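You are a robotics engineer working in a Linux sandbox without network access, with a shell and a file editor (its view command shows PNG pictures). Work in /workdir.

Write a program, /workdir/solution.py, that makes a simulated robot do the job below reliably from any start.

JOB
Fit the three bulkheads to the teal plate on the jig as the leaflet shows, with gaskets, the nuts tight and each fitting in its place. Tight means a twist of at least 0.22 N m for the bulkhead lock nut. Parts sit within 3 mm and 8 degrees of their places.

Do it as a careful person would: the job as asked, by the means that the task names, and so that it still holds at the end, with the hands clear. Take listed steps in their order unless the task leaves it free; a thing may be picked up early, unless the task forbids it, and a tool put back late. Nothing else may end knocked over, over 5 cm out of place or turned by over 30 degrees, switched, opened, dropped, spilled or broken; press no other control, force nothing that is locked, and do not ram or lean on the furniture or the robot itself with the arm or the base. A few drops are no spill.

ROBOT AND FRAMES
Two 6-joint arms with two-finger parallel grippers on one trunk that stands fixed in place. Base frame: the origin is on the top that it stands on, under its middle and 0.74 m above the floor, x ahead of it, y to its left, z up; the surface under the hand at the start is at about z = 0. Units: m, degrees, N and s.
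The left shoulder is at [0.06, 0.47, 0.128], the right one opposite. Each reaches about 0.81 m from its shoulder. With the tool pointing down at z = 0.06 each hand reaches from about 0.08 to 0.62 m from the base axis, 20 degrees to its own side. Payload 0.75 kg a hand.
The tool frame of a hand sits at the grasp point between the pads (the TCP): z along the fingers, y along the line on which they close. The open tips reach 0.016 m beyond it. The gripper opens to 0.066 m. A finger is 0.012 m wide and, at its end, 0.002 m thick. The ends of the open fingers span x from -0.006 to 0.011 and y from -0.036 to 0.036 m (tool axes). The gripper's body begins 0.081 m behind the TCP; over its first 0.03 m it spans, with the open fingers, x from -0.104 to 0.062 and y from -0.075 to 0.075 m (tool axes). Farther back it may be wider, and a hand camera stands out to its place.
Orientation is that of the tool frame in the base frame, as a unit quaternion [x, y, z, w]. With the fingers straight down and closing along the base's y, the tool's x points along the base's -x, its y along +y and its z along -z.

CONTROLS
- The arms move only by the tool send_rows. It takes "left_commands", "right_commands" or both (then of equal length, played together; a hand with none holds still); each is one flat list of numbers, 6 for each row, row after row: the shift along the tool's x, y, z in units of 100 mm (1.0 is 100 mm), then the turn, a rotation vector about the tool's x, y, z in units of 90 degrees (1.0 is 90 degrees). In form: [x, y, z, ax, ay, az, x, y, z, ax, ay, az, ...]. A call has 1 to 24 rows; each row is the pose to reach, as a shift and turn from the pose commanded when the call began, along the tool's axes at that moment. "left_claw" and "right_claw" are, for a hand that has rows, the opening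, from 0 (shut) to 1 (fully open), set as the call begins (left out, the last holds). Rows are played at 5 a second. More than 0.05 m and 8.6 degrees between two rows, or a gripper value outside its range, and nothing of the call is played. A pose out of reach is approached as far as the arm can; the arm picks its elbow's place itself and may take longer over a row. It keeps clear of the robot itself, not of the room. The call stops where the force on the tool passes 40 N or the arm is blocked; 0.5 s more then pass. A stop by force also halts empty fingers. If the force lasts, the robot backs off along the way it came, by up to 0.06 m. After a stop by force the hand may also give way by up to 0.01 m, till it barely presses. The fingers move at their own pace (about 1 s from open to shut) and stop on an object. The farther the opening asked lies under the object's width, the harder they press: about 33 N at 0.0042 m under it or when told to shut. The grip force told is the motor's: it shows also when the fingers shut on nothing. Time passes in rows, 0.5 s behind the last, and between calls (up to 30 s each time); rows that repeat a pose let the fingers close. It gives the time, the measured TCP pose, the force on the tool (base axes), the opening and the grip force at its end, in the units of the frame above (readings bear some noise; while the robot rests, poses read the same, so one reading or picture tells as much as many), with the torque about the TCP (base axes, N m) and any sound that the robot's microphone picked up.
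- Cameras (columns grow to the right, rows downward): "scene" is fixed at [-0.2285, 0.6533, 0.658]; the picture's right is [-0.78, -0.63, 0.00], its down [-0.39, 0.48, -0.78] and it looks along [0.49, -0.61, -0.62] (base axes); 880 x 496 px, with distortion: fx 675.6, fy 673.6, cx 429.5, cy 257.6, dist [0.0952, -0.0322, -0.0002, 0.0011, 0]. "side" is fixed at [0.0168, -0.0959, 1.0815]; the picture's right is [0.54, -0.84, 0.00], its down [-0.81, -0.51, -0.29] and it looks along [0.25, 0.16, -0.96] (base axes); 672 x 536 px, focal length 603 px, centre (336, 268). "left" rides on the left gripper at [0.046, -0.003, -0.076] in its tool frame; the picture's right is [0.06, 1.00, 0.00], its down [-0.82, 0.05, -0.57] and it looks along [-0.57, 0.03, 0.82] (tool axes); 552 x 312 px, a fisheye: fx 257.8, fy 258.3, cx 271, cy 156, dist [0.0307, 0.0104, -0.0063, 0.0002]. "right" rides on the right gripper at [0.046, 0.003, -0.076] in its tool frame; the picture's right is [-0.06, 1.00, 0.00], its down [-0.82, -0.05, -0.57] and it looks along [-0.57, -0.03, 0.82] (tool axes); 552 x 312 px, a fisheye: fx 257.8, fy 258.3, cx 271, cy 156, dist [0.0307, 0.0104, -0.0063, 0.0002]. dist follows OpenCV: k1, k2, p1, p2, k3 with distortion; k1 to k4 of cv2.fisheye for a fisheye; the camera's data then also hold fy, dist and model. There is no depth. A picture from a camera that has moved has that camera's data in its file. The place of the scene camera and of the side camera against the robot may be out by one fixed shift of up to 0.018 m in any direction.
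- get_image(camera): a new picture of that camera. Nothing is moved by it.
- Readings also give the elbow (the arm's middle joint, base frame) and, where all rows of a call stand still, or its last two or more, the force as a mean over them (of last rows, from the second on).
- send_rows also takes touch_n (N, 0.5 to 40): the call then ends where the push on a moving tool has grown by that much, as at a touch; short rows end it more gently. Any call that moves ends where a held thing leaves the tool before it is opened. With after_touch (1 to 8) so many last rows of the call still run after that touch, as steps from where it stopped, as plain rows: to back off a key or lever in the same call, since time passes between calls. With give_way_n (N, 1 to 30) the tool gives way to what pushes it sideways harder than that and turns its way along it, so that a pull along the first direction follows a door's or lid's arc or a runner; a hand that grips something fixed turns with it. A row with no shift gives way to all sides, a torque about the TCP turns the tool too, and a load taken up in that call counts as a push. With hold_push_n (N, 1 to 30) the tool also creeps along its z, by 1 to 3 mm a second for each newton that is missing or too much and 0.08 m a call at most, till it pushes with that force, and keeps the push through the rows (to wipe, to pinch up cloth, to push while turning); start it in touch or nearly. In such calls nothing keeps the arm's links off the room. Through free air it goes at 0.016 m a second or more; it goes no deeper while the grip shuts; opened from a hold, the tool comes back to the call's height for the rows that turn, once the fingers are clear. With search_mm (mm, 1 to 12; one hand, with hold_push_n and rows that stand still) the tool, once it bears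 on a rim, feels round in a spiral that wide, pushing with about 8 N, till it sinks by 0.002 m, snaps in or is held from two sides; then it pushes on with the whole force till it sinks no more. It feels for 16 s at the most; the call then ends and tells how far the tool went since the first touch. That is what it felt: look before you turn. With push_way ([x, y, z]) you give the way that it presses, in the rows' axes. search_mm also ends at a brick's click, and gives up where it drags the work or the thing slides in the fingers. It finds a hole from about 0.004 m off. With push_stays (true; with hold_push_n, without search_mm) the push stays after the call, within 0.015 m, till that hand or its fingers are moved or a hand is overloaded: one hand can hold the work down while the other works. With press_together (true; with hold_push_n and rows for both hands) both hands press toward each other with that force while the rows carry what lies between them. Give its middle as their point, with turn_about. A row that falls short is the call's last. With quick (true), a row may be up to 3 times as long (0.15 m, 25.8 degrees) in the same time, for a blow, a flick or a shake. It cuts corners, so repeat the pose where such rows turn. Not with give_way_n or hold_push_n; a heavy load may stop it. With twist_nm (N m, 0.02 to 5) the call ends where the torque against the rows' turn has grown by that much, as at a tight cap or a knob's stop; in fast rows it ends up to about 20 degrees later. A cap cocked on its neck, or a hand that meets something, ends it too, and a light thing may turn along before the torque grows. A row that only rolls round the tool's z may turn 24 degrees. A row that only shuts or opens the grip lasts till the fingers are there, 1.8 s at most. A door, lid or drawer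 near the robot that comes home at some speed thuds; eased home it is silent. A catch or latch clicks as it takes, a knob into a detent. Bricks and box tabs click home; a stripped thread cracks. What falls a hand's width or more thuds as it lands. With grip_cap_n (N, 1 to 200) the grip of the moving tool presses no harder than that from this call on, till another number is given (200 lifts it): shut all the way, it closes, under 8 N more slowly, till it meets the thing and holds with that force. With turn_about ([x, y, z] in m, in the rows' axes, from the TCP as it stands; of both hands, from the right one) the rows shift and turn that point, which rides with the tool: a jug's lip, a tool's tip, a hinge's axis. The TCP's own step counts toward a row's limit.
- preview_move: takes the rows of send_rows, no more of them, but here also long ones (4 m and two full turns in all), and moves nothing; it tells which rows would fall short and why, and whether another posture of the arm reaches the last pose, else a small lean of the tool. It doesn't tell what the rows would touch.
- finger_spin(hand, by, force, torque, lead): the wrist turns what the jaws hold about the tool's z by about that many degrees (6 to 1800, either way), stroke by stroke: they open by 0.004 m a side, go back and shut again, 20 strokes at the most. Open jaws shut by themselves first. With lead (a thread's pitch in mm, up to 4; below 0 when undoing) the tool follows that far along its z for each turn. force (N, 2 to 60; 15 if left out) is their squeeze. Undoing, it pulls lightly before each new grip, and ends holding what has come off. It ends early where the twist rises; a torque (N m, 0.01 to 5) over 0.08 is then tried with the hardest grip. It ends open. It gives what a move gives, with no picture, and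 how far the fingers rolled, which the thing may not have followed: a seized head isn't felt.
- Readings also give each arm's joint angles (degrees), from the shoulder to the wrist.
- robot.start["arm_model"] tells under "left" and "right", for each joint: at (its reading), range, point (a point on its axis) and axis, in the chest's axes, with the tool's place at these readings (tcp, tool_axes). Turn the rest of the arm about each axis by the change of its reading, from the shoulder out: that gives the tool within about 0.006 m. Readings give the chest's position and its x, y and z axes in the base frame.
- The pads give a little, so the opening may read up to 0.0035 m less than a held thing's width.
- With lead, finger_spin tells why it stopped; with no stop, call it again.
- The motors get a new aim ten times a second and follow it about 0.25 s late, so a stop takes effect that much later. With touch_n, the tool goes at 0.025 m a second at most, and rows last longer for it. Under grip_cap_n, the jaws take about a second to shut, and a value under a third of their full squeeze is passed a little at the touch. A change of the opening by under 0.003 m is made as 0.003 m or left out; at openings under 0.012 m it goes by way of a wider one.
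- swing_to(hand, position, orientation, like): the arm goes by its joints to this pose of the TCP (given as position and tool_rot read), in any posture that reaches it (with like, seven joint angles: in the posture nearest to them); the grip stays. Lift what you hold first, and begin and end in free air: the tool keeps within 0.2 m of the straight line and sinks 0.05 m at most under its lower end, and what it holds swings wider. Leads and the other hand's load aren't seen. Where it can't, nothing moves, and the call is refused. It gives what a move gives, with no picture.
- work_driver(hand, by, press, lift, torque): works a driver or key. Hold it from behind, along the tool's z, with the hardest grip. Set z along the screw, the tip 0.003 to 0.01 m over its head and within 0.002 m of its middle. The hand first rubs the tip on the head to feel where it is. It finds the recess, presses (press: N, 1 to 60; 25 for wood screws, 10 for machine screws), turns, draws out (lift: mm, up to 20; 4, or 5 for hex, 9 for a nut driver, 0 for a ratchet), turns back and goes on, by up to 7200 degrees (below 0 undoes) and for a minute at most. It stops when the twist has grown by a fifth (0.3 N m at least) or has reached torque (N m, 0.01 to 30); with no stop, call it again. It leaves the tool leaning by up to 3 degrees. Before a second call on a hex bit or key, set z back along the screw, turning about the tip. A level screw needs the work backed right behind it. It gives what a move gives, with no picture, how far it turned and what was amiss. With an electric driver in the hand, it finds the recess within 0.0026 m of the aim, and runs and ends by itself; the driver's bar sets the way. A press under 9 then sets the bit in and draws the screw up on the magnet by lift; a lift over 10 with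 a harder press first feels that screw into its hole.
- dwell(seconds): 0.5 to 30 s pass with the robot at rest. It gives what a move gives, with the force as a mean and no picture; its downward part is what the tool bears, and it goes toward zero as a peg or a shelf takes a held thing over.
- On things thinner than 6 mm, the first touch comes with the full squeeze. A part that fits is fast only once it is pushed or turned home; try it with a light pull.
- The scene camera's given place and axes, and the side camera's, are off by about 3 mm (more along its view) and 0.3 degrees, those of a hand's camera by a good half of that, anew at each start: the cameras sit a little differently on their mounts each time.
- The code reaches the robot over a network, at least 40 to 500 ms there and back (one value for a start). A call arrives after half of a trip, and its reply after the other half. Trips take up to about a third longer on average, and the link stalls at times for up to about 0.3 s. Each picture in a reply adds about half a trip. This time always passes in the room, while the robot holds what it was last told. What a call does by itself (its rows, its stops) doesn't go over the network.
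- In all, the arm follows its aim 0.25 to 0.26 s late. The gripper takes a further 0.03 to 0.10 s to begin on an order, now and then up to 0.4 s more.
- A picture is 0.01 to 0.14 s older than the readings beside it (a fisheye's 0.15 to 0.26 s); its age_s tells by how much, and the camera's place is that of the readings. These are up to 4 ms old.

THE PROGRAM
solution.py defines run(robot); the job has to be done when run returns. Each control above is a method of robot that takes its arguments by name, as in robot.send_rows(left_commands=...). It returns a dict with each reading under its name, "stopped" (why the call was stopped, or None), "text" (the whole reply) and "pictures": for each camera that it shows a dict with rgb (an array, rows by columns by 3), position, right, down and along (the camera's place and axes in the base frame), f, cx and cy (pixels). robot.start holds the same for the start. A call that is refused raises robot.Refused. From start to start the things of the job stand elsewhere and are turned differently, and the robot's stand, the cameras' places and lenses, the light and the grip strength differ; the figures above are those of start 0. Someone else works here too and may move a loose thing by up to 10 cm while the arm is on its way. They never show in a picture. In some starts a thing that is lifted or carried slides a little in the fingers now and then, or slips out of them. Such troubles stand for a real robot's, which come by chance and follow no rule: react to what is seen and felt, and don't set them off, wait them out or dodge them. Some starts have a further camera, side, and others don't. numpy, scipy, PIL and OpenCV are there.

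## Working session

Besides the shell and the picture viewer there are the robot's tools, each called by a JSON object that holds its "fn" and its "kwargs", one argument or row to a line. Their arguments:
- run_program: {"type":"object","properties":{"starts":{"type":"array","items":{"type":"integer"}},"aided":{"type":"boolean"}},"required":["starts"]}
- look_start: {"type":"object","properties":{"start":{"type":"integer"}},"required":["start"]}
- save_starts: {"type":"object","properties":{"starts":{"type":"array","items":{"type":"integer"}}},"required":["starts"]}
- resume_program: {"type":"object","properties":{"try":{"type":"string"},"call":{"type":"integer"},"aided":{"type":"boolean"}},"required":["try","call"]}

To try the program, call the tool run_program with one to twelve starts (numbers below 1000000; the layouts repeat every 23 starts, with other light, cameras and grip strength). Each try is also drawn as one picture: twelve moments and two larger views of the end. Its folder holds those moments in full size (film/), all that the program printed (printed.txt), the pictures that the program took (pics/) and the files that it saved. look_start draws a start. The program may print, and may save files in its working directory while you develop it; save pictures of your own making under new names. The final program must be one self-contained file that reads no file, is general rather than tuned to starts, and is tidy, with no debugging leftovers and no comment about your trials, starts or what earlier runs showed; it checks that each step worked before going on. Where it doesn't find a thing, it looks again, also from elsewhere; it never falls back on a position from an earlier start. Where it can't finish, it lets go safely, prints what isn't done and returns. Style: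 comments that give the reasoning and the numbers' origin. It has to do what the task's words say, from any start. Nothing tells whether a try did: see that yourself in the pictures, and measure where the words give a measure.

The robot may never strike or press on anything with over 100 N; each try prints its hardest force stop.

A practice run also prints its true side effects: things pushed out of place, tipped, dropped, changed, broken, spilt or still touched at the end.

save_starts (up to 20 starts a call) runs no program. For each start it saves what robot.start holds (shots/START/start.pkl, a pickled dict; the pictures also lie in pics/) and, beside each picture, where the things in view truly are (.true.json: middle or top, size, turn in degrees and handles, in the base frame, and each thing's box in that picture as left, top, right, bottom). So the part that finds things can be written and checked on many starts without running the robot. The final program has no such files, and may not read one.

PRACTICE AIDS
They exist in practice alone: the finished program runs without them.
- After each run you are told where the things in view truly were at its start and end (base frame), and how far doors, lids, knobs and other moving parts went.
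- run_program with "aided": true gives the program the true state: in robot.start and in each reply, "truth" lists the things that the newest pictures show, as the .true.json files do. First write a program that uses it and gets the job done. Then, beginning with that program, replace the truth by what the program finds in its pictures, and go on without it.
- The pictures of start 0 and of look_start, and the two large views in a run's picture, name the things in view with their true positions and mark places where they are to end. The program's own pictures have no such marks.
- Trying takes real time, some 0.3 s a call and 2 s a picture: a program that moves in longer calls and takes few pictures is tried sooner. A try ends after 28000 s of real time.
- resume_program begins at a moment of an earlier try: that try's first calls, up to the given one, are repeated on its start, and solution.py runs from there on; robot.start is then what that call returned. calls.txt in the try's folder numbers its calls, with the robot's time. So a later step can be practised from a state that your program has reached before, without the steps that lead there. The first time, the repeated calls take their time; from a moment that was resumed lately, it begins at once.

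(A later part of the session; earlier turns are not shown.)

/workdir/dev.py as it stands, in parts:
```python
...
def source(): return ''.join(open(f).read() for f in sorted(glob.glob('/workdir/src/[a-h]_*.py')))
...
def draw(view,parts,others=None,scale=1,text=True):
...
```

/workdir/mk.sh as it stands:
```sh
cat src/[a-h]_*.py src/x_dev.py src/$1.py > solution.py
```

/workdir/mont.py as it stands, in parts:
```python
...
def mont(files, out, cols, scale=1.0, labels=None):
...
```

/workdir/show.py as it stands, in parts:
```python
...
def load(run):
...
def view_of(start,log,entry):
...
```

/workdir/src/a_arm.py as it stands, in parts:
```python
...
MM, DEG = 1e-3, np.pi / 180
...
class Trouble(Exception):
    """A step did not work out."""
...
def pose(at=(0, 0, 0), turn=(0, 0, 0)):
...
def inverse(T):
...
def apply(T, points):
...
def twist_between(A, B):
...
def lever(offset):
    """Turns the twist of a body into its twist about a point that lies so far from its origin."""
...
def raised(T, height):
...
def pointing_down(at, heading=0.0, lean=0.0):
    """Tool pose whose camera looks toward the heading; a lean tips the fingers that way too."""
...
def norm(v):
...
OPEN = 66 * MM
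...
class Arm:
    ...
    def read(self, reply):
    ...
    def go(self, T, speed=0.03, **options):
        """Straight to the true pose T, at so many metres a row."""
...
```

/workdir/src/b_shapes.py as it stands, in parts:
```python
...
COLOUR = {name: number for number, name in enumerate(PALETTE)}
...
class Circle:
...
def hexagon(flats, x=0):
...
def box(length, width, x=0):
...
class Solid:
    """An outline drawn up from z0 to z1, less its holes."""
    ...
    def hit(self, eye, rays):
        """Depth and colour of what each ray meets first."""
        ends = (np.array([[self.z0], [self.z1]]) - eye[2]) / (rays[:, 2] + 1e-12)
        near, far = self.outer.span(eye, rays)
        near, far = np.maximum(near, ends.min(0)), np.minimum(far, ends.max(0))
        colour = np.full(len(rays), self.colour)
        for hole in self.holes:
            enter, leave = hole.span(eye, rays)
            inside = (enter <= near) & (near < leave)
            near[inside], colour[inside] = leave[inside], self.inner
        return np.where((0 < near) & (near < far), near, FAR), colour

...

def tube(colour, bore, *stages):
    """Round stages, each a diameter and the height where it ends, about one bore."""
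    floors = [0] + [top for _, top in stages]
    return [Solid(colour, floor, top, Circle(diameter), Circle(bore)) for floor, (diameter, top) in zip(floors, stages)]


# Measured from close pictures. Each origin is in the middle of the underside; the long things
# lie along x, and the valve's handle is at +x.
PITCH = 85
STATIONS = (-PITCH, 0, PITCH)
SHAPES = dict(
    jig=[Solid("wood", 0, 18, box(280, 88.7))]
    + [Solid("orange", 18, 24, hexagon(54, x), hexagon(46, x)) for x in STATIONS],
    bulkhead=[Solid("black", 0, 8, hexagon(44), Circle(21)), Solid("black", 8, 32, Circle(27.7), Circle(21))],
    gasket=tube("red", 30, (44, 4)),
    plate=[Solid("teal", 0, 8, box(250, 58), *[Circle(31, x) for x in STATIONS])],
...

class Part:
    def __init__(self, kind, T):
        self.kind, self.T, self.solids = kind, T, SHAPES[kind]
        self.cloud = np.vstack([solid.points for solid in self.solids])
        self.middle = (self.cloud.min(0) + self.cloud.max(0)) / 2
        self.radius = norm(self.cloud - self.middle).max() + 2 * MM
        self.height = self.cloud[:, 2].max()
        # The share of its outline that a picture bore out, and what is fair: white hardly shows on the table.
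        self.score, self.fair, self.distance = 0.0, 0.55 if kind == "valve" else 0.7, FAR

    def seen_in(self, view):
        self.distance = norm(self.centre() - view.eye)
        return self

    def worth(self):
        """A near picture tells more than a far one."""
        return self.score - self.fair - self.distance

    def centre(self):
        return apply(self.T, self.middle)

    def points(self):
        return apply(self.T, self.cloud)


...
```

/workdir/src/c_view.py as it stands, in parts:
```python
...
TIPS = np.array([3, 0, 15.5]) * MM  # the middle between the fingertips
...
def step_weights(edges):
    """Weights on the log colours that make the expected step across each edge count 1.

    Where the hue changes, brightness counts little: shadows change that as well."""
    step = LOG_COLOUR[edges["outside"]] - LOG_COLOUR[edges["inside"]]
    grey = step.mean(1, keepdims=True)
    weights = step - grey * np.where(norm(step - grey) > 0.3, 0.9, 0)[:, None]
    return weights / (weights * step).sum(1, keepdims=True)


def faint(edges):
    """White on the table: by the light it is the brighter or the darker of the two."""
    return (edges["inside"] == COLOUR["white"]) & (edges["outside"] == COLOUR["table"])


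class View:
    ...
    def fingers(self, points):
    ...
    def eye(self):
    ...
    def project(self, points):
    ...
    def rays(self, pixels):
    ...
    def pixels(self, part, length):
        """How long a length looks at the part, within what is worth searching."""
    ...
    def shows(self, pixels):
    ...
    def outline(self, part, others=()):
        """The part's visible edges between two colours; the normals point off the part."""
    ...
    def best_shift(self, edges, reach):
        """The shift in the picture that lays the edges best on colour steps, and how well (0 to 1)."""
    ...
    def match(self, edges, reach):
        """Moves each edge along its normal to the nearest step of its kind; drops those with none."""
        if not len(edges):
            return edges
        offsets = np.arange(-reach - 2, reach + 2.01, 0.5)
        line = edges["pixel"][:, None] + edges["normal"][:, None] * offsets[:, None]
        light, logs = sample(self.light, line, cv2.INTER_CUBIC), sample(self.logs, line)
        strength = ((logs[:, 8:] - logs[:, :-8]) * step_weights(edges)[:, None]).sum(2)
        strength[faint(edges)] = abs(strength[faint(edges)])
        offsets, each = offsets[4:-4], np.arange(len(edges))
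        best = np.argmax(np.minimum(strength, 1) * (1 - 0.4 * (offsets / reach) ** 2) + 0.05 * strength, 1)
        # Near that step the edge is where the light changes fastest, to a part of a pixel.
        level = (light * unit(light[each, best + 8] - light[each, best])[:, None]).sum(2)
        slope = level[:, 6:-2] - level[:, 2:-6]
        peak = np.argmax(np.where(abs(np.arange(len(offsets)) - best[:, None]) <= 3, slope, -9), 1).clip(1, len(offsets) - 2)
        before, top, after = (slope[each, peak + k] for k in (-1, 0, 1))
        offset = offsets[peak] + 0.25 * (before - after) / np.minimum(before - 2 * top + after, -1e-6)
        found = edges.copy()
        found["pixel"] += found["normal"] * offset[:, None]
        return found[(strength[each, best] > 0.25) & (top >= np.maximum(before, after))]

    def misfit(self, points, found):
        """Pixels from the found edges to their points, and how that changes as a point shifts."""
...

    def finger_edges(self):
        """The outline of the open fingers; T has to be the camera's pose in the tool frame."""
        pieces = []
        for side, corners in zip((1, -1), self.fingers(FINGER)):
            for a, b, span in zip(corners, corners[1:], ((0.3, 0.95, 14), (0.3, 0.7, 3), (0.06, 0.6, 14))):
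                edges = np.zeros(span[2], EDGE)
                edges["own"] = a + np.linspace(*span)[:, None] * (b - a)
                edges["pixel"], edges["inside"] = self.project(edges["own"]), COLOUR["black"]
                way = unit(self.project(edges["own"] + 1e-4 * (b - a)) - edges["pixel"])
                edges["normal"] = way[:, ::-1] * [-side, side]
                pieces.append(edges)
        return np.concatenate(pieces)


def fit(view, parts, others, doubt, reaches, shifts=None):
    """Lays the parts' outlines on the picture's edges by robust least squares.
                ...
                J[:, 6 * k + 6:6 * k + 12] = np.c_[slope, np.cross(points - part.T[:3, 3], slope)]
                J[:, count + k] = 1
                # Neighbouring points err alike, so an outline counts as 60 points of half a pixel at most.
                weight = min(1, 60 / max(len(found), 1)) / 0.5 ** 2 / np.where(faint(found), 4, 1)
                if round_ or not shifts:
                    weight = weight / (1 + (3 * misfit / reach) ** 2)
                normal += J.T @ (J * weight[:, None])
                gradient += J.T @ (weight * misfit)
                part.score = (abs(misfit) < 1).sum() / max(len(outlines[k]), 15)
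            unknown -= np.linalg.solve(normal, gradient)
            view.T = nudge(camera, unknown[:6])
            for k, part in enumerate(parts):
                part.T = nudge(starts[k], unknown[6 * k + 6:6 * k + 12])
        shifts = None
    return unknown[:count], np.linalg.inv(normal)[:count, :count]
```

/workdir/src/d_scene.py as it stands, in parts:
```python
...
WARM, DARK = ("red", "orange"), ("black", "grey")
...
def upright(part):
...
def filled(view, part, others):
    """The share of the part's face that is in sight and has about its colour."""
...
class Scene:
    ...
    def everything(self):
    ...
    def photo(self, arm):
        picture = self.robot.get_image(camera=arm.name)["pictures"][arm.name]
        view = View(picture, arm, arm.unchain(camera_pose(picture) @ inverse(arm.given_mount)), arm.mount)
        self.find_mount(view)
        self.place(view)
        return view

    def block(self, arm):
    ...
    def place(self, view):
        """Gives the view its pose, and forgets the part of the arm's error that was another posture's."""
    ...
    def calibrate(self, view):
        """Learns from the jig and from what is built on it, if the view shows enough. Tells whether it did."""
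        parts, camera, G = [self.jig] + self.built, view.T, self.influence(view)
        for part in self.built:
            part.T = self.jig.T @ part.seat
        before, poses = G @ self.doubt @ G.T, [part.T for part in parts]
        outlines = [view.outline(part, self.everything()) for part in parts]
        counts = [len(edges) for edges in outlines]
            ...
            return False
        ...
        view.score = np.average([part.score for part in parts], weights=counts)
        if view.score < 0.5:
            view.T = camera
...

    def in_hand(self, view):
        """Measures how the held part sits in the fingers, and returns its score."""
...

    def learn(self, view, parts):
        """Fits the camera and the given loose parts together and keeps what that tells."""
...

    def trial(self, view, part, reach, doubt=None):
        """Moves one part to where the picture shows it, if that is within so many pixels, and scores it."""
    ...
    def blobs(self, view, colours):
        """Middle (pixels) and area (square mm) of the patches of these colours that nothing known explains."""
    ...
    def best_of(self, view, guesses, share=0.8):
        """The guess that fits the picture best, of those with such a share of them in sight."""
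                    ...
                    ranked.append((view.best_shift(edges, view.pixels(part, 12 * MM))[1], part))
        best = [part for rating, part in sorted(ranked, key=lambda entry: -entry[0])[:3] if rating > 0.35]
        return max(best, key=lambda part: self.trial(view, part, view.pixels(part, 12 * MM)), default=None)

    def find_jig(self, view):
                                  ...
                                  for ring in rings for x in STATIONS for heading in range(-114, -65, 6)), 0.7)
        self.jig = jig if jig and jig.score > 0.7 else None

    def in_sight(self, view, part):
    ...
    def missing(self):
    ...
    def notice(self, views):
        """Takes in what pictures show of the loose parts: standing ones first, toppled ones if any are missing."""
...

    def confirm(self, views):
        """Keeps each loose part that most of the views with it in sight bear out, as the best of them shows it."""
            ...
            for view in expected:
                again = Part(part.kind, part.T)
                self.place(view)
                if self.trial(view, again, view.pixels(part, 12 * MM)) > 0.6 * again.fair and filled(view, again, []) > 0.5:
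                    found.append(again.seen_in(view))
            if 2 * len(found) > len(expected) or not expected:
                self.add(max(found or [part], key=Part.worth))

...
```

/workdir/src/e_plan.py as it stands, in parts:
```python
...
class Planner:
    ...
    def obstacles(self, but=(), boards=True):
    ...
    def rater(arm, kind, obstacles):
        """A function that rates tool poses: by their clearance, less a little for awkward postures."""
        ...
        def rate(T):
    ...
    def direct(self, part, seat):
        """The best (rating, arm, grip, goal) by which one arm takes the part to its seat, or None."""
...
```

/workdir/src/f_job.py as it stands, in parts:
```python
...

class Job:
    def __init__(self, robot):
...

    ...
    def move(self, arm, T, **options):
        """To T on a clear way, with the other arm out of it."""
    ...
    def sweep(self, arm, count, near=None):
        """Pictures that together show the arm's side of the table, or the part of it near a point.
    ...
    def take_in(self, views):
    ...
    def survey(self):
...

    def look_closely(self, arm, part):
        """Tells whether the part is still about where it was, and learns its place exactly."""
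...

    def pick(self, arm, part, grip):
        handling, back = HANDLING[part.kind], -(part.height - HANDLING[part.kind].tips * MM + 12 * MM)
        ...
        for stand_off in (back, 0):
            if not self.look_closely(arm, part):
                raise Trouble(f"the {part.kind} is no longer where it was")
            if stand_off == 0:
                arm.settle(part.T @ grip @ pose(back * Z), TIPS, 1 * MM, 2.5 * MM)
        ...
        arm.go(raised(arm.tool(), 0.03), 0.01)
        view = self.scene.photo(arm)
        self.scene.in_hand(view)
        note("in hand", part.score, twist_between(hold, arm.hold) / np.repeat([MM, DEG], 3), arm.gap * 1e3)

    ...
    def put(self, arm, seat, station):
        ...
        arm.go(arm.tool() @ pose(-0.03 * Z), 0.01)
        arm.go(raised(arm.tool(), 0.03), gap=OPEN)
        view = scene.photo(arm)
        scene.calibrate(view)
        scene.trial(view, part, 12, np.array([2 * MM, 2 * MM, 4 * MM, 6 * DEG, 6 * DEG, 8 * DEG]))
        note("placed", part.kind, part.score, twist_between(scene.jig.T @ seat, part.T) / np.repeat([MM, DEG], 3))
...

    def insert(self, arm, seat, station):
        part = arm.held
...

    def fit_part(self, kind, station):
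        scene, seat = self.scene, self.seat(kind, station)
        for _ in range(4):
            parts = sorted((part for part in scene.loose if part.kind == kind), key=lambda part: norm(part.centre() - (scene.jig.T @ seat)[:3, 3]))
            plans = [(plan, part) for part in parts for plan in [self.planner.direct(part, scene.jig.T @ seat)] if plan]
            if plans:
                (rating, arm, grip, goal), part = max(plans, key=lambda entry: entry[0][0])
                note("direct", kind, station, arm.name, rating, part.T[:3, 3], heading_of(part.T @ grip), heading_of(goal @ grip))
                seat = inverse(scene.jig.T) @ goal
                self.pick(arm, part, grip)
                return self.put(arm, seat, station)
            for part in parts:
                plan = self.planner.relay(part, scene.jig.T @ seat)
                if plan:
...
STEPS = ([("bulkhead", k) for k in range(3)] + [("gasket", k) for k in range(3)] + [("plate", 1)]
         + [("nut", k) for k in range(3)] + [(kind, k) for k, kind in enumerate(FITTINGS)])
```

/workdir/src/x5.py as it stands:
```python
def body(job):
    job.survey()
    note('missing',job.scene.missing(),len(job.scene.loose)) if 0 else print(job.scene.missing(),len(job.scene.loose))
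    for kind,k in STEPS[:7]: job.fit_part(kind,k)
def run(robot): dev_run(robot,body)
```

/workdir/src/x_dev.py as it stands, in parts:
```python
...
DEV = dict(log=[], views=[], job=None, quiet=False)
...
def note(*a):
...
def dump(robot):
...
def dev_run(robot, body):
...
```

View /workdir/v/a.png

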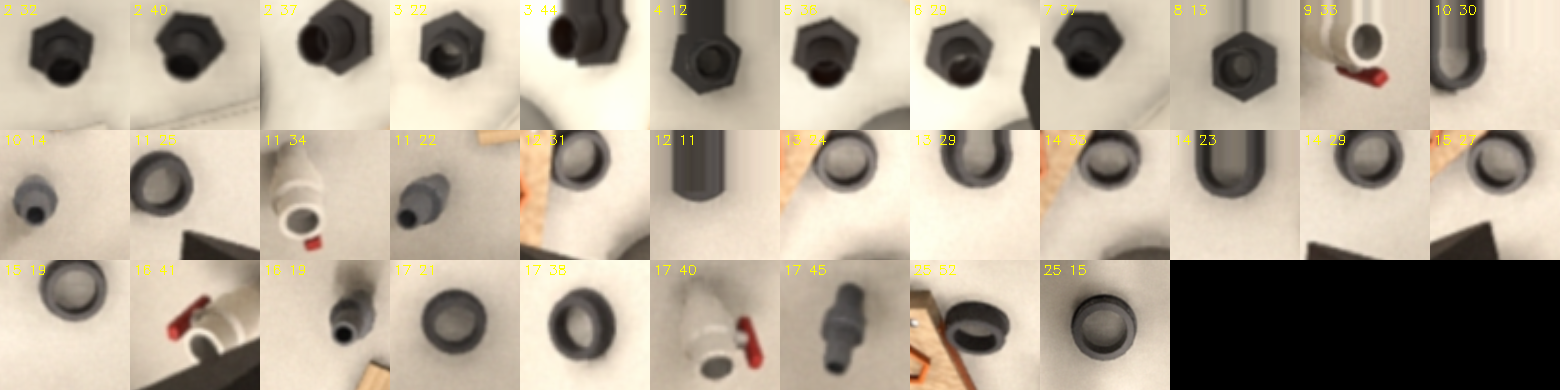

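```bash
cd /workdir && cat > ed.py <<'E'
def sub(f,*pairs):
    p='/workdir/src/'+f if not f.startswith('/') else f;s=open(p).read()
    for a,b in zip(pairs[::2],pairs[1::2]):
        assert s.count(a)==1,(s.count(a),a[:80]);s=s.replace(a,b)
    open(p,'w').write(s)
def between(f,a,b,new):
    p='/workdir/src/'+f;s=open(p).read();i=s.index(a);j=s.index(b,i+1) if b else len(s);open(p,'w').write(s[:i]+new+s[j:])
E
python - <<'E'
from ed import *
between('b_shapes.py','def tube(','# Measured','''def turned_part(colour, stages, *holes):
    """Round stages, each a diameter and the height where it ends."""
    floors = [0] + [top for _, top in stages]
    return [Solid(colour, floor, top, Circle(diameter), *holes) for floor, (diameter, top) in zip(floors, stages)]


''')
between('b_shapes.py','    bulkhead=[Solid','class Part','''    bulkhead=[Solid("black", 0, 8, hexagon(44)), Solid("black", 8, 32, Circle(27.7))],
    gasket=turned_part("red", [(44, 4)], Circle(30)),
    plate=[Solid("teal", 0, 8, box(250, 58), *[Circle(31, x) for x in STATIONS])],
    nut=turned_part("black", [(46, 4), (40, 15)], Circle(30.5)),
    barb=turned_part("grey", [(20, 29), (30, 42), (17.7, 73)]),
    pipe=turned_part("blue", [(20, 72), (28.5, 95)]),
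    valve=turned_part("white", [(20, 26), (28.5, 38), (36, 65)])
    + [Solid("shade", 65, 66, Circle(20.5)), Solid("white", 65, 88, Circle(29), Circle(20.5)),
       Solid("white", 47, 57, box(9, 10, 21.5)), Solid("red", 30, 74, box(8, 10, 30))])


''')
sub('b_shapes.py',"lie along x, and the valve's handle is at +x.","lie along x, and the valve's handle is at +x. Deep bores are left out: they are as dark as their rims.",
"0.55 if kind == \"valve\" else 0.7","0.45 if kind == \"valve\" else 0.6")
sub('c_view.py','''        best = np.argmax(np.minimum(strength, 1) * (1 - 0.4 * (offsets / reach) ** 2) + 0.05 * strength, 1)
''','''        # Gloss puts further steps into a dark thing; the one to its background is the greatest in light.
        contrast = norm(light[:, 8:] - light[:, :-8])
        merit = np.minimum(strength, 0.5) * (contrast / (contrast.max(1, keepdims=True) + 1e-6)) ** 0.7
        best = np.argmax(merit * (1 - 0.4 * (offsets / reach) ** 2), 1)
''',"(strength[each, best] > 0.25)","(strength[each, best] > 0.2)",
"part.score = (abs(misfit) < 1).sum() / max(len(outlines[k]), 15)","part.score = agreement(misfit, outlines[k])",
"def faint(edges):",'''def agreement(misfit, edges):
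    """The share of an outline that is borne out; a misfit of 0.8 pixels counts half."""
    return (0.5 ** ((misfit / 0.8) ** 2)).sum() / max(len(edges), 15)


def faint(edges):''',
"    def finger_edges(self):",'''    def score(self, part, others):
        edges = self.outline(part, others)
        found = self.match(edges, 2)
        return agreement(self.misfit(apply(part.T, found["own"]), found)[0], edges)

    def finger_edges(self):''')
between('d_scene.py','    def in_hand(','    def learn(','''    def in_hand(self, view, fresh=False):
        """Measures how the held part sits in the fingers. Later views only count if it has clearly slid."""
        arm, part, others = view.arm, view.arm.held, self.everything()
        tool = view.T @ inverse(arm.mount)
        part.T, part.score, axes = tool @ arm.hold, 0.0, block_diag(tool[:3, :3], tool[:3, :3])
        as_was, edges = view.score(part, others), view.outline(part, others)
        # The pads set it sideways; it may slide between them and swivel about the fingertips.
        sigmas = np.array([0.8 * MM, 0.4 * MM, 0.8 * MM, 0.5 * DEG, 1 * DEG, 2 * DEG]) * (1 if fresh else [4, 1, 4, 1, 4, 2])
        slack = lever((part.T - tool @ pose(TIPS))[:3, 3]) @ axes * sigmas
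        if len(edges) >= 12:
            doubt = block_diag(1e-12 * np.eye(6), slack @ slack.T)
            fit(view, [part], others, doubt, (5, 3, 2), [view.best_shift(edges, 6 if fresh else 15)[0]])
        if part.score > max(0.6 * part.fair, as_was + (0 if fresh else 0.25)):
            note("hold", as_was, part.score, twist_between(arm.hold, inverse(tool) @ part.T) / np.repeat([MM, DEG], 3))
            arm.hold = inverse(tool) @ part.T
        else:
            part.T, part.score = tool @ arm.hold, as_was
        return part.score

''')
sub('d_scene.py','''        best = [part for rating, part in sorted(ranked, key=lambda entry: -entry[0])[:3] if rating > 0.35]
''','''        ranked = [part for rating, part in sorted(ranked, key=lambda entry: -entry[0]) if rating > 0.3]
        best = [part for kind in SHAPES for part in [part for part in ranked if part.kind == kind][:2]]
''','''                again = Part(part.kind, part.T)
                self.place(view)
                if self.trial(view, again, view.pixels(part, 12 * MM)) > 0.6 * again.fair and filled(view, again, []) > 0.5:
                    found.append(again.seen_in(view))
''','''                self.place(view)
                found += self.recognise(view, part)
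''','''    def confirm(''','''    def recognise(self, view, part):
        """A list of the part as this view shows it, or an empty one. From afar nut and bulkhead look alike."""
        guesses = [Part(part.kind, part.T)]
        if part.kind in ("nut", "bulkhead") and upright(part):
            guesses += [Part(kind, part.T @ pose(turn=heading * DEG * Z)) for kind, heading in (("nut", 0), ("bulkhead", 20), ("bulkhead", 40))]
        again = self.best_of(view, guesses, 0.5)
        return [again.seen_in(view)] if again and again.score > 0.6 * again.fair and filled(view, again, []) > 0.5 else []

    def confirm(''',"jig.score > 0.7 else","jig.score > 0.6 else","if view.score < 0.5:","if view.score < 0.4:")
sub('f_job.py','''        view = self.scene.photo(arm)
        self.scene.in_hand(view)
        note("in hand", part.score, twist_between(hold, arm.hold) / np.repeat([MM, DEG], 3), arm.gap * 1e3)''','''        self.scene.in_hand(self.scene.photo(arm), True)''')
s=open('/workdir/src/c_view.py').read().replace("def score(self","def rate(self");open('/workdir/src/c_view.py','w').write(s)
sub('d_scene.py',"view.score(part","view.rate(part")
E
cat > replay.py <<'E'
# replay.py RUN xN : runs the present code against the recorded replies as long as the calls agree in kind
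from dev import *
import os
run=glob.glob(f'/workdir/runs/{sys.argv[1]}*')[0];start,log,_=pickle.load(open(run+'/log.pkl','rb'))
code=source()+open('/workdir/src/x_dev.py').read()+open(f'/workdir/src/{sys.argv[2]}.py').read()
os.makedirs('/tmp/rp',exist_ok=True);os.chdir('/tmp/rp');open('sol.py','w').write(code);exec(compile(code,'/tmp/rp/sol.py','exec'))
class Refused(Exception): pass
class Fake:
    def __init__(s): s.start=start;s.i=0;s.Refused=Refused
    def __getattr__(s,name):
        def call(**k):
            if s.i>=len(log) or log[s.i][0]!=name: raise SystemExit(f'diverged at {s.i}')
            s.i+=1;r=log[s.i-1][2]
            if isinstance(r,str): raise Refused(r)
            return r
        return call
try: run(Fake())
except SystemExit as e: print(e);dump(types.SimpleNamespace(start=start))
E
python replay.py 011 x5 | head -20; (OMP_NUM_THREADS=1 python t5.py 1 2 3 7 > o1.txt 2>&1 & OMP_NUM_THREADS=1 python t5.py 9 12 15 17 > o2.txt 2>&1; wait); cat o1.txt o2.txt | grep -v "^   t"
```

```text
['nut'] 14
#45 p17 direct bulkhead 0 left 1.98 [0.335 0.303 0.000] h-42/l0 h-75/l0
#53 p19 gripped bulkhead 27.80 30.20 [-0.5 0.3 0.4]
#55 p20 hold 0.92 0.95 [0.0 -0.1 -0.2 0.1 -0.3 -0.5]
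#58 p21 hold 0.45 0.87 [-1.4 -0.2 -4.4 -0.0 -11.5 0.4]
#58 p21 line up True 0.59 0.87 [-1.3 1.0 -24.4 9.4 3.3 -4.6]
diverged at 67
1 0.00 0.77 0.62 0.76 0.80 0.72 0.00 0.00 0.67 0.57 0.68 0.80 0.66 0.00 [163.32   0.64] [True, True] leaf 0.82 [ 5.02  7.17 -0.5 ]
   bar 11/0.78, bul 5/0.99, bul 5/0.96, bul 5/0.96, gas 7/0.80, gas 7/0.77, gas 7/0.73, nut 8/0.93, nut 6/0.90, nut 8/0.91, pip 19/0.67, pla 3/0.88, val 4/0.67 | MISSED []
2 0.00 0.71 0.62 0.76 0.87 0.71 0.00 0.00 0.69 0.61 0.62 0.87 0.62 0.00 [203.28  -2.87] [True, True] leaf 0.75 [-2.61 -4.64 -0.5 ]
   bar 6/0.93, bul 4/0.99, bul 4/0.98, bul 3/0.99, gas 5/0.82, gas 6/0.80, gas 5/0.77, nut 6/0.97, nut 8/0.98, nut 6/0.77, pip 7/0.94, pla 4/0.80, val 4/0.71 | MISSED []
3 0.00 0.68 0.59 0.80 0.82 0.66 0.00 0.00 0.70 0.62 0.65 0.85 0.67 0.00 [210.5   -0.63] [True, True] leaf 0.78 [-0.5 -1.5 -0.5]
   bar 9/0.52, bul 2/0.97, bul 2/0.96, bul 3/0.99, gas 4/0.77, gas 4/0.80, gas 3/0.82, nut 4/0.91, nut 5/0.89, nut 4/0.86, pip 4/0.98, pla 6/0.80 | MISSED [('valve', array([ 0.07, -0.34]))]
7 0.00 0.77 0.73 0.84 0.00 0.83 0.00 0.00 0.71 0.52 0.73 0.76 0.66 0.00 [ 213.58 -154.17] [True, True] leaf 0.73 [10.35 -7.3  -0.5 ]
   bar 6/0.63, bul 12/0.97, bul 10/0.96, bul 10/0.94, gas 8/0.81, gas 7/0.79, gas 7/0.85, nut 5/0.98, nut 6/0.97, nut 5/0.95, pip 8/0.97, pla 10/0.89 | MISSED [('valve', array([ 0.27, -0.5 ]))]
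12 0.00 0.76 0.79 0.81 0.00 0.76 0.00 0.00 0.66 0.56 0.77 0.80 0.61 0.00 [ 208.87 -152.14] [True, True] leaf 0.8 [ 8.03 -4.55 -0.5 ]
   bar 1/0.95, bul 3/0.97, bul 3/0.97, bul 4/0.95, gas 2/0.78, gas 3/0.82, gas 2/0.81, nut 2/0.97, nut 2/0.98, nut 2/0.98, pip 3/0.97, pla 3/0.83, val 3/0.77 | MISSED []
15 0.00 0.69 0.63 0.81 0.81 0.73 0.00 0.00 0.72 0.58 0.70 0.66 0.67 0.00 [200.08 -52.92] [True, True] leaf 0.63 
   bar 5/0.87, bul 7/0.97, bul 6/0.98, bul 6/0.97, gas 8/0.75, gas 8/0.77, gas 9/0.81, nut 9/0.97, nut 9/0.92, nut 10/0.96, pip_ 10/0.90, pla 5/0.77, val 9/0.70 | MISSED []
17 0.00 0.71 0.60 0.71 0.78 0.66 0.00 0.00 0.66 0.64 0.66 0.73 0.62 0.00 [214.65  51.35] [True, True] leaf 0.75 [ 6.29 11.22 -0.5 ]
   FALSE barb[0.31 0.22]/0.76, bar 13/0.90, bul 6/0.98, bul 6/0.97, bul 7/0.94, gas 7/0.82, gas 8/0.77, gas 8/0.71, nut 8/0.94, nut 9/0.97, nut 10/0.96, pip 10/0.92, pla 6/0.81, val 10/0.73 | MISSED []
9 0.00 0.66 0.60 0.77 0.79 0.62 0.00 0.00 0.67 0.61 0.68 0.82 0.67 0.00 [211.14  52.97] [True, True] leaf 0.78 [ 0.55  8.56 -0.5 ]
   bar 9/0.88, bul 5/0.99, bul 2/0.95, FALSE bulkhead[ 0.07 -0.4 ]/0.65, bul 0/0.98, gas 6/0.79, gas 7/0.78, gas 8/0.77, nut 9/0.97, nut 8/0.96, nut 12/0.96, pip 9/0.90, pla 4/0.76, val_ 14/0.37 | MISSED []
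```

```bash
cd /workdir && python - <<'E'
from ed import *
sub('c_view.py','''    Where the hue changes, brightness counts little: shadows change that as well."""''','''    Where the hue changes, brightness counts little: shadows change that as well. Dark things are
    the exception, since their sides mirror the hue of what is round them."""''',
"np.where(norm(step - grey) > 0.3, 0.9, 0)[:, None]","np.where((norm(step - grey) > 0.3) & (edges[\"inside\"] != COLOUR[\"black\"]), 0.9, 0)[:, None]")
E
python replay.py 011 x5 | head -20; python show.py 011 20,21,22,23 4 2 170,10,380,170 r
```

```text
['nut'] 14
#45 p17 direct bulkhead 0 left 1.98 [0.335 0.303 0.000] h-42/l0 h-75/l0
#53 p19 gripped bulkhead 27.80 30.20 [-0.5 0.3 0.4]
#55 p20 hold 0.92 0.95 [0.0 -0.1 -0.2 0.1 -0.3 -0.5]
#58 p21 hold 0.40 0.89 [-1.4 -0.2 -4.4 -0.0 -11.4 0.3]
#58 p21 line up True 0.59 0.89 [-1.3 1.0 -24.4 9.3 3.2 -4.7]
diverged at 67
```

View /workdir/v/a.png

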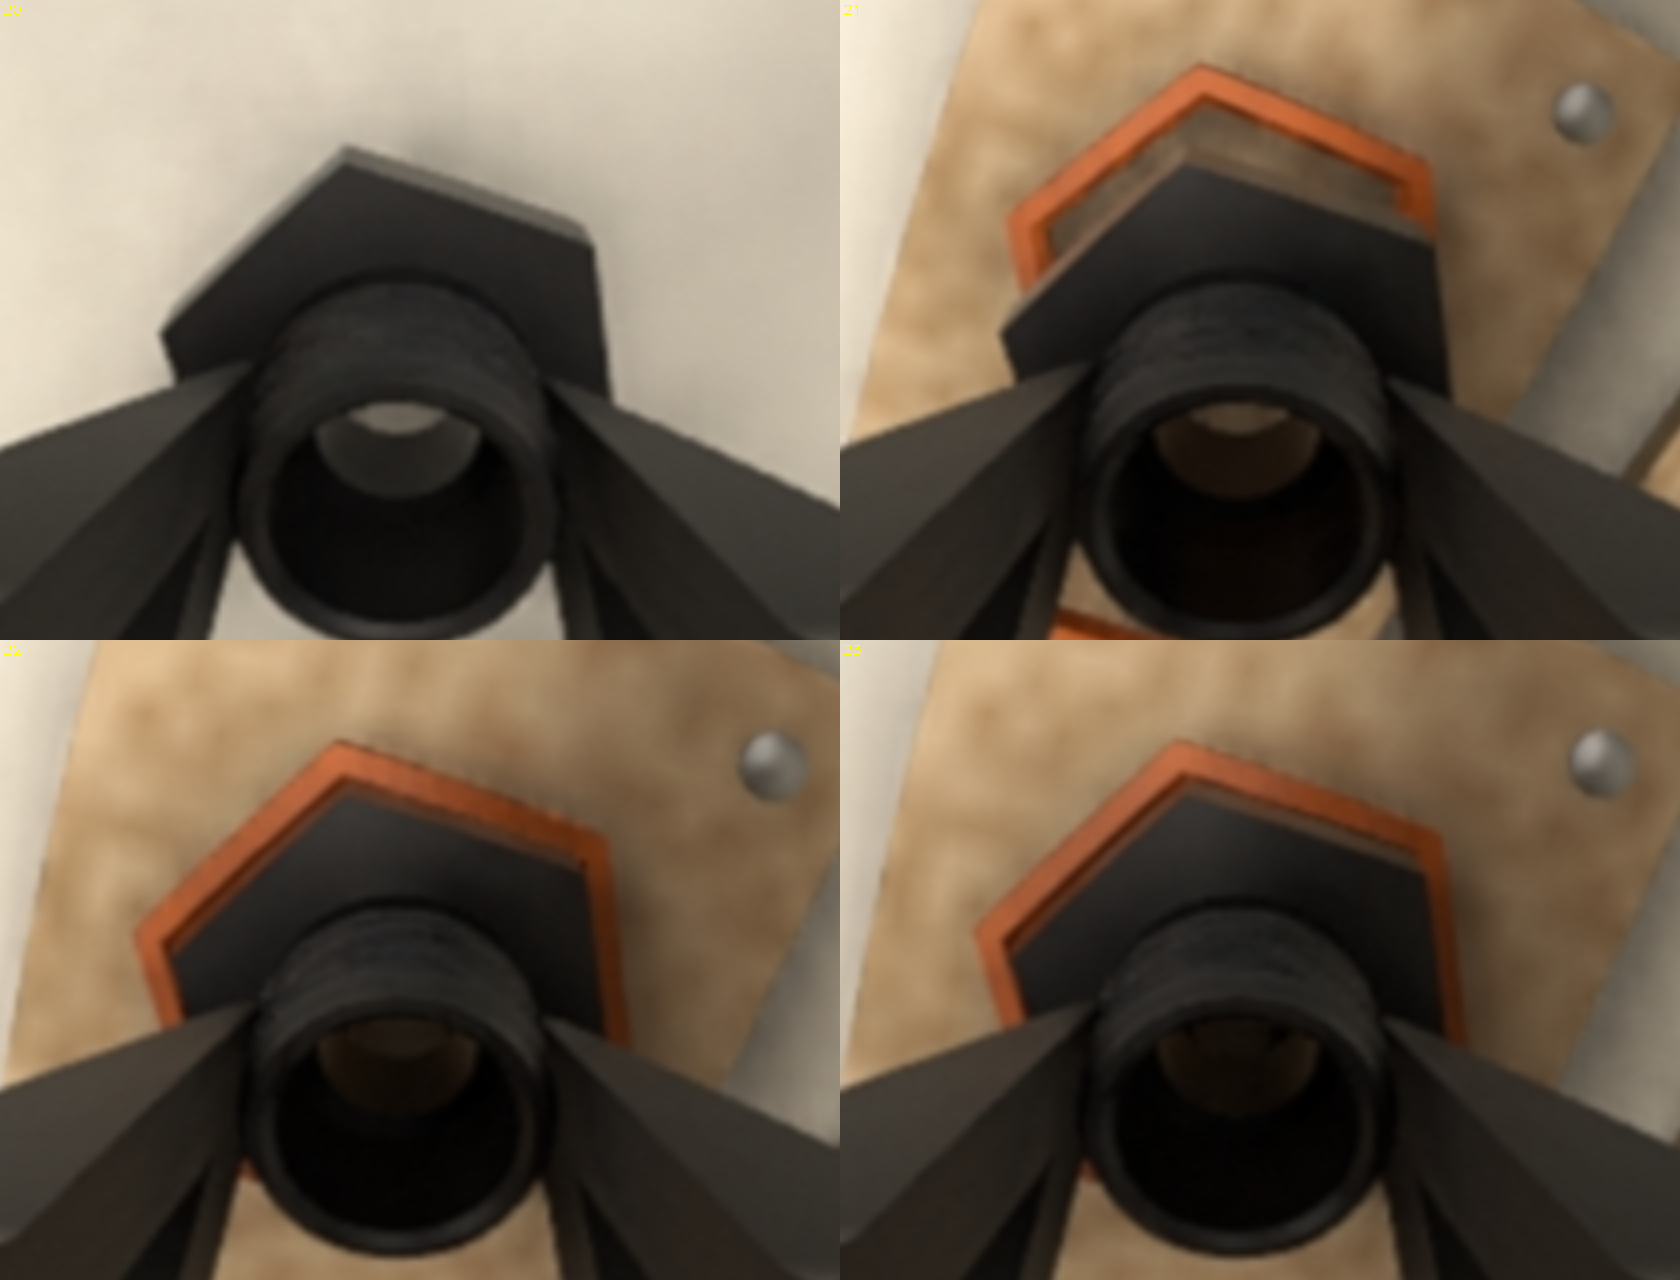

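```bash
cd /workdir && python - <<'E'
from ed import *
sub('c_view.py','''        # Gloss puts further steps into a dark thing; the one to its background is the greatest in light.
        contrast = norm(light[:, 8:] - light[:, :-8])
        merit = np.minimum(strength, 0.5) * (contrast / (contrast.max(1, keepdims=True) + 1e-6)) ** 0.7
        best = np.argmax(merit * (1 - 0.4 * (offsets / reach) ** 2), 1)
''','''        best = np.argmax(np.minimum(strength, 1) * (1 - 0.4 * (offsets / reach) ** 2) + 0.05 * strength, 1)
''')
sub('b_shapes.py','''        ends = (np.array([[self.z0], [self.z1]]) - eye[2]) / (rays[:, 2] + 1e-12)
''','''        # Seen from nearly above, the side of a black flange mirrors the ground and only its top shows.
        mirrors = self.colour == COLOUR["black"] and self.z0 == 0 and norm(eye[:2]) < 0.5 * eye[2]
        ends = (np.array([[self.z1 - 0.5 * MM if mirrors else self.z0], [self.z1]]) - eye[2]) / (rays[:, 2] + 1e-12)
''')
sub('f_job.py','''        arm.go(raised(arm.tool(), 0.03), gap=OPEN)
        view = scene.photo(arm)
        scene.calibrate(view)
''','''        view = self.look_aslant(arm, part)
''','''    def insert(''','''    def look_aslant(self, arm, part):
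        """A picture of a part on the jig from 35 degrees off its axis, which shows its height and tilt."""
        rate, poses = self.planner.rater(arm, "plate", self.planner.obstacles()), []
        for heading in np.arange(0, 360, 30) * DEG:
            poses.append(pointing_down(part.centre(), heading) @ pose([0.05, 0, -0.065 - part.height / 4]))
        self.move(arm, max(poses, key=lambda T: rate(T) - 0.1 * norm(twist_between(arm.tool(), T)[3:])), gap=OPEN)
        view = self.scene.photo(arm)
        self.scene.calibrate(view)
        return view

    def insert(''')
sub('x5.py',"    for kind,k in STEPS[:7]","    if job.scene.missing(): job.survey()\n    print(job.scene.missing(),len(job.scene.loose))\n    for kind,k in STEPS[:7]")
E
python replay.py 011 x5 | head; python - <<'E'
import sys;sys.path.insert(0,'/workdir')
from show import *
start,log,views=load('/tmp/rp')
v,parts=view_of(start,log,views[-1])
print([(p.kind,p.centre()*1e3,round(p.score,2)) for p in parts if p.kind in('nut','bulkhead')])
E
```

```text
['nut'] 14
diverged at 50
[('bulkhead', array([ 49.33, 118.25,  16.  ]), np.float64(0.97)), ('bulkhead', array([  99.59, -106.29,   16.02]), np.float64(0.63)), ('bulkhead', array([333.94, 302.94,  16.04]), np.float64(0.95)), ('bulkhead', array([333.08, 153.26,  16.02]), np.float64(0.99)), ('nut', array([ 323.91, -206.33,    7.51]), np.float64(0.88)), ('nut', array([  24.31, -267.22,    7.51]), np.float64(0.88))]
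```

```bash
cd /workdir && cat > src/x6.py <<'E'
def body(job):
    job.survey();S=job.scene;S.loose=[];ims=[]
    import sys;sys.path.insert(0,'/workdir');from dev import draw,mont
    for i,v in enumerate(DEV['views']):
        S.place(v);p=Part('nut',pose([.095,-.105,0]))
        if S.in_sight(v,p):
            ps=[Part('nut',p.T)]+[Part('bulkhead',p.T@pose(turn=h*DEG*Z)) for h in(0,20,40)]
            print(i,round(norm(p.centre()-v.eye),2),[round(float(S.trial(v,q,8)),2) for q in ps],round(filled(v,ps[0],[]),2),[(m.round(),round(a)) for m,a in S.blobs(v,DARK) if norm(m-v.project(p.centre()))<20])
            u=v.project(ps[0].centre())*5;im=draw(v,ps[:1],scale=5,text=False);im=cv2.copyMakeBorder(im,150,150,150,150,0);ims.append(im[int(u[1]):int(u[1])+300,int(u[0]):int(u[0])+300].copy())
    mont(ims,'/workdir/v/a.png',6)
def run(robot): dev_run(robot,body)
E
python replay.py 011 x6
```

```text
12 0.38 [0.34, 0.55, 0.5, 0.56] 0.89 [(array([387.,  57.]), 899)]
13 0.36 [0.44, 0.45, 0.57, 0.65] 0.86 [(array([305.,  72.]), 344), (array([309.,  89.]), 299)]
14 0.39 [0.49, 0.46, 0.54, 0.45] 0.95 [(array([284., 119.]), 432), (array([283., 134.]), 410)]
15 0.37 [0.53, 0.47, 0.51, 0.34] 0.96 [(array([198.,  70.]), 435), (array([189.,  85.]), 363)]
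```

View /workdir/v/a.png

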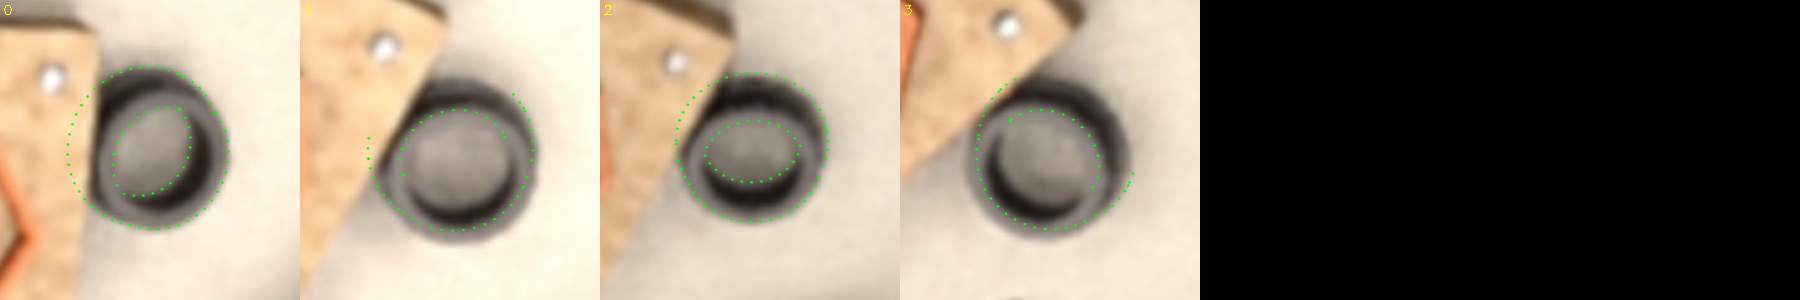

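```bash
cd /workdir && python - <<'E'
from ed import *
sub('b_shapes.py',"self.z1 - 0.5 * MM if mirrors","self.z1 - 0.01 * MM if mirrors")
sub('x5.py',"    if job.scene.missing(): job.survey()\n    print(job.scene.missing(),len(job.scene.loose))\n","")
sub('f_job.py',"for part in parts for plan in [self.planner.direct(","for part in parts if part.score > 0.7 or len(parts) < 2 for plan in [self.planner.direct(")
E
python replay.py 011 x6; python replay.py 011 x5|head; sh mk.sh x5
```

```text
12 0.38 [0.34, 0.55, 0.5, 0.56] 0.89 [(array([387.,  57.]), 899)]
13 0.36 [0.45, 0.39, 0.47, 0.45] 0.9 [(array([305.,  72.]), 344), (array([309.,  89.]), 299)]
14 0.39 [0.49, 0.46, 0.54, 0.45] 0.95 [(array([284., 119.]), 432), (array([283., 134.]), 410)]
15 0.37 [0.61, 0.48, 0.51, 0.39] 0.99 [(array([198.,  70.]), 435), (array([189.,  85.]), 363)]
[] 14
#45 p17 direct bulkhead 0 left 1.98 [0.333 0.303 0.000] h-42/l0 h-75/l0
diverged at 54
```

{"fn": "run_program", "kwargs": {
  "starts": [1],
  "aided": true
}}

```text
start 1: the program ran to its end; ended at 136 s after 51 calls; force stops 0; side effects: none; picture: runs/012_start1/film.png
truly, at the start (base frame, m): bulkhead plate middle [0.193, 0.333, 0.024], turned -95.0 degrees; small bulkhead middle [0.044, 0.118, 0.016], turned 116.0 degrees; bulkhead gasket middle [0.264, 0.078, 0.019], turned -94.0 degrees; small bulkhead middle [0.328, 0.153, 0.016], turned -93.0 degrees; bulkhead gasket middle [0.26, 0.008, 0.019], turned -94.0 degrees; small bulkhead middle [0.329, 0.301, 0.016], turned 3.0 degrees; bulkhead gasket middle [0.255, -0.062, 0.019], turned -94.0 degrees; drain valve middle [0.41, -0.297, 0.044], turned 104.0 degrees; overflow pipe middle [0.132, -0.359, 0.048], turned 140.0 degrees; return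 barb middle [0.281, -0.418, 0.037], turned -34.0 degrees; bulkhead lock nut middle [0.023, -0.265, 0.008], turned 172.0 degrees; bulkhead lock nut middle [0.09, -0.104, 0.008], turned 158.0 degrees; bulkhead lock nut middle [0.319, -0.207, 0.008], turned -73.0 degrees; bulkhead leaflet middle [0.487, 0.096, 0.133], turned -94.0 degrees; gasket board middle [0.26, 0.008, 0.009], turned -94.0 degrees; fitting board middle [0.225, -0.28, 0.014], turned -90.0 degrees
truly, at the end (base frame, m): bulkhead plate middle [0.193, 0.333, 0.024], turned -95.0 degrees; small bulkhead middle [0.044, 0.118, 0.016], turned 116.0 degrees; bulkhead gasket middle [0.264, 0.078, 0.019], turned -94.0 degrees; small bulkhead middle [0.328, 0.153, 0.016], turned -93.0 degrees; bulkhead gasket middle [0.26, 0.008, 0.019], turned -94.0 degrees; small bulkhead middle [0.271, 0.335, 0.016], turned 5.0 degrees; bulkhead gasket middle [0.255, -0.062, 0.019], turned -94.0 degrees; drain valve middle [0.41, -0.297, 0.044], turned 104.0 degrees; overflow pipe middle [0.132, -0.359, 0.048], turned 140.0 degrees; return barb middle [0.281, -0.418, 0.037], turned -34.0 degrees; bulkhead lock nut middle [0.023, -0.265, 0.008], turned 172.0 degrees; bulkhead lock nut middle [0.09, -0.104, 0.008], turned 158.0 degrees; bulkhead lock nut middle [0.319, -0.207, 0.008], turned -73.0 degrees; plate rest middle [0.193, 0.333, 0.01], turned -95.0 degrees; bulkhead leaflet middle [0.487, 0.096, 0.133], turned -94.0 degrees; gasket board middle [0.26, 0.008, 0.009], turned -94.0 degrees
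['nut', 'pipe'] 13
#45 p17 direct bulkhead 0 left 1.98 [0.333 0.303 0.000] h-42/l0 h-75/l0
Traceback (most recent call last):
  File "solution.py", line 1475, in dev_run
    try: body(job)
         ~~~~^^^^^
  File "solution.py", line 1481, in body
    for kind,k in STEPS[:7]: job.fit_part(kind,k)
                             ~~~~~~~~~~~~^^^^^^^^
  File "solution.py", line 1417, in fit_part
    self.pick(arm, part, grip)
    ~~~~~~~~~^^^^^^^^^^^^^^^^^
  File "solution.py", line 1321, in pick
    raise Trouble(f"the {part.kind} is no longer where it was")
<run_path>.Trouble: the bulkhead is no longer where it was
```

```bash
cd /workdir && python - <<'E'
from ed import *
between('f_job.py','    def look_closely(','    def pick(','''    def look_for(self, kind, near=None):
        """Looks ever wider until as many of the kind are known as there should be."""
        scene = self.scene
        for count in (2, 3) if near is not None else ():
            if kind in scene.missing():
                self.take_in(self.sweep(min(self.arms, key=lambda arm: norm(arm.shoulder - near)), count, near))
        for _ in range(3):
            if kind in scene.missing():
                self.survey()

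    def look_closely(self, arm, part):
        """Learns the part's place exactly, or raises Lost if it is no longer about where it was."""
        scene, view = self.scene, self.scene.photo(arm)
        scene.loose.remove(part)
        found = scene.recognise(view, part)
        if not found or found[0].kind != part.kind or found[0].score < 0.8 * part.fair:
            scene.notice([view])
            raise Lost(part)
        part.T = found[0].T
        scene.learn(view, [part])
        scene.loose.append(part.seen_in(view))

''')
sub('f_job.py','''            if not self.look_closely(arm, part):
                raise Trouble(f"the {part.kind} is no longer where it was")
''','''            self.look_closely(arm, part)
''',"    def fit_part(self, kind, station):\n",'''    def fit_part(self, kind, station):
        for _ in range(5):
            try:
                if not any(part.kind == kind for part in self.scene.loose):
                    self.look_for(kind)
                return self.bring(kind, station)
            except Lost as lost:
                note("lost", lost.part.kind, lost.part.centre())
                self.look_for(kind, lost.part.centre())
        raise Trouble("too many tries")

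    def bring(self, kind, station):
''',"class Job:",'''class Lost(Trouble):
    """A part is not where it should be."""

    def __init__(self, part):
        super().__init__(f"the {part.kind} is not where it should be")
        self.part = part


class Job:''')
E
sh mk.sh x5
```

```text
(no output)
```

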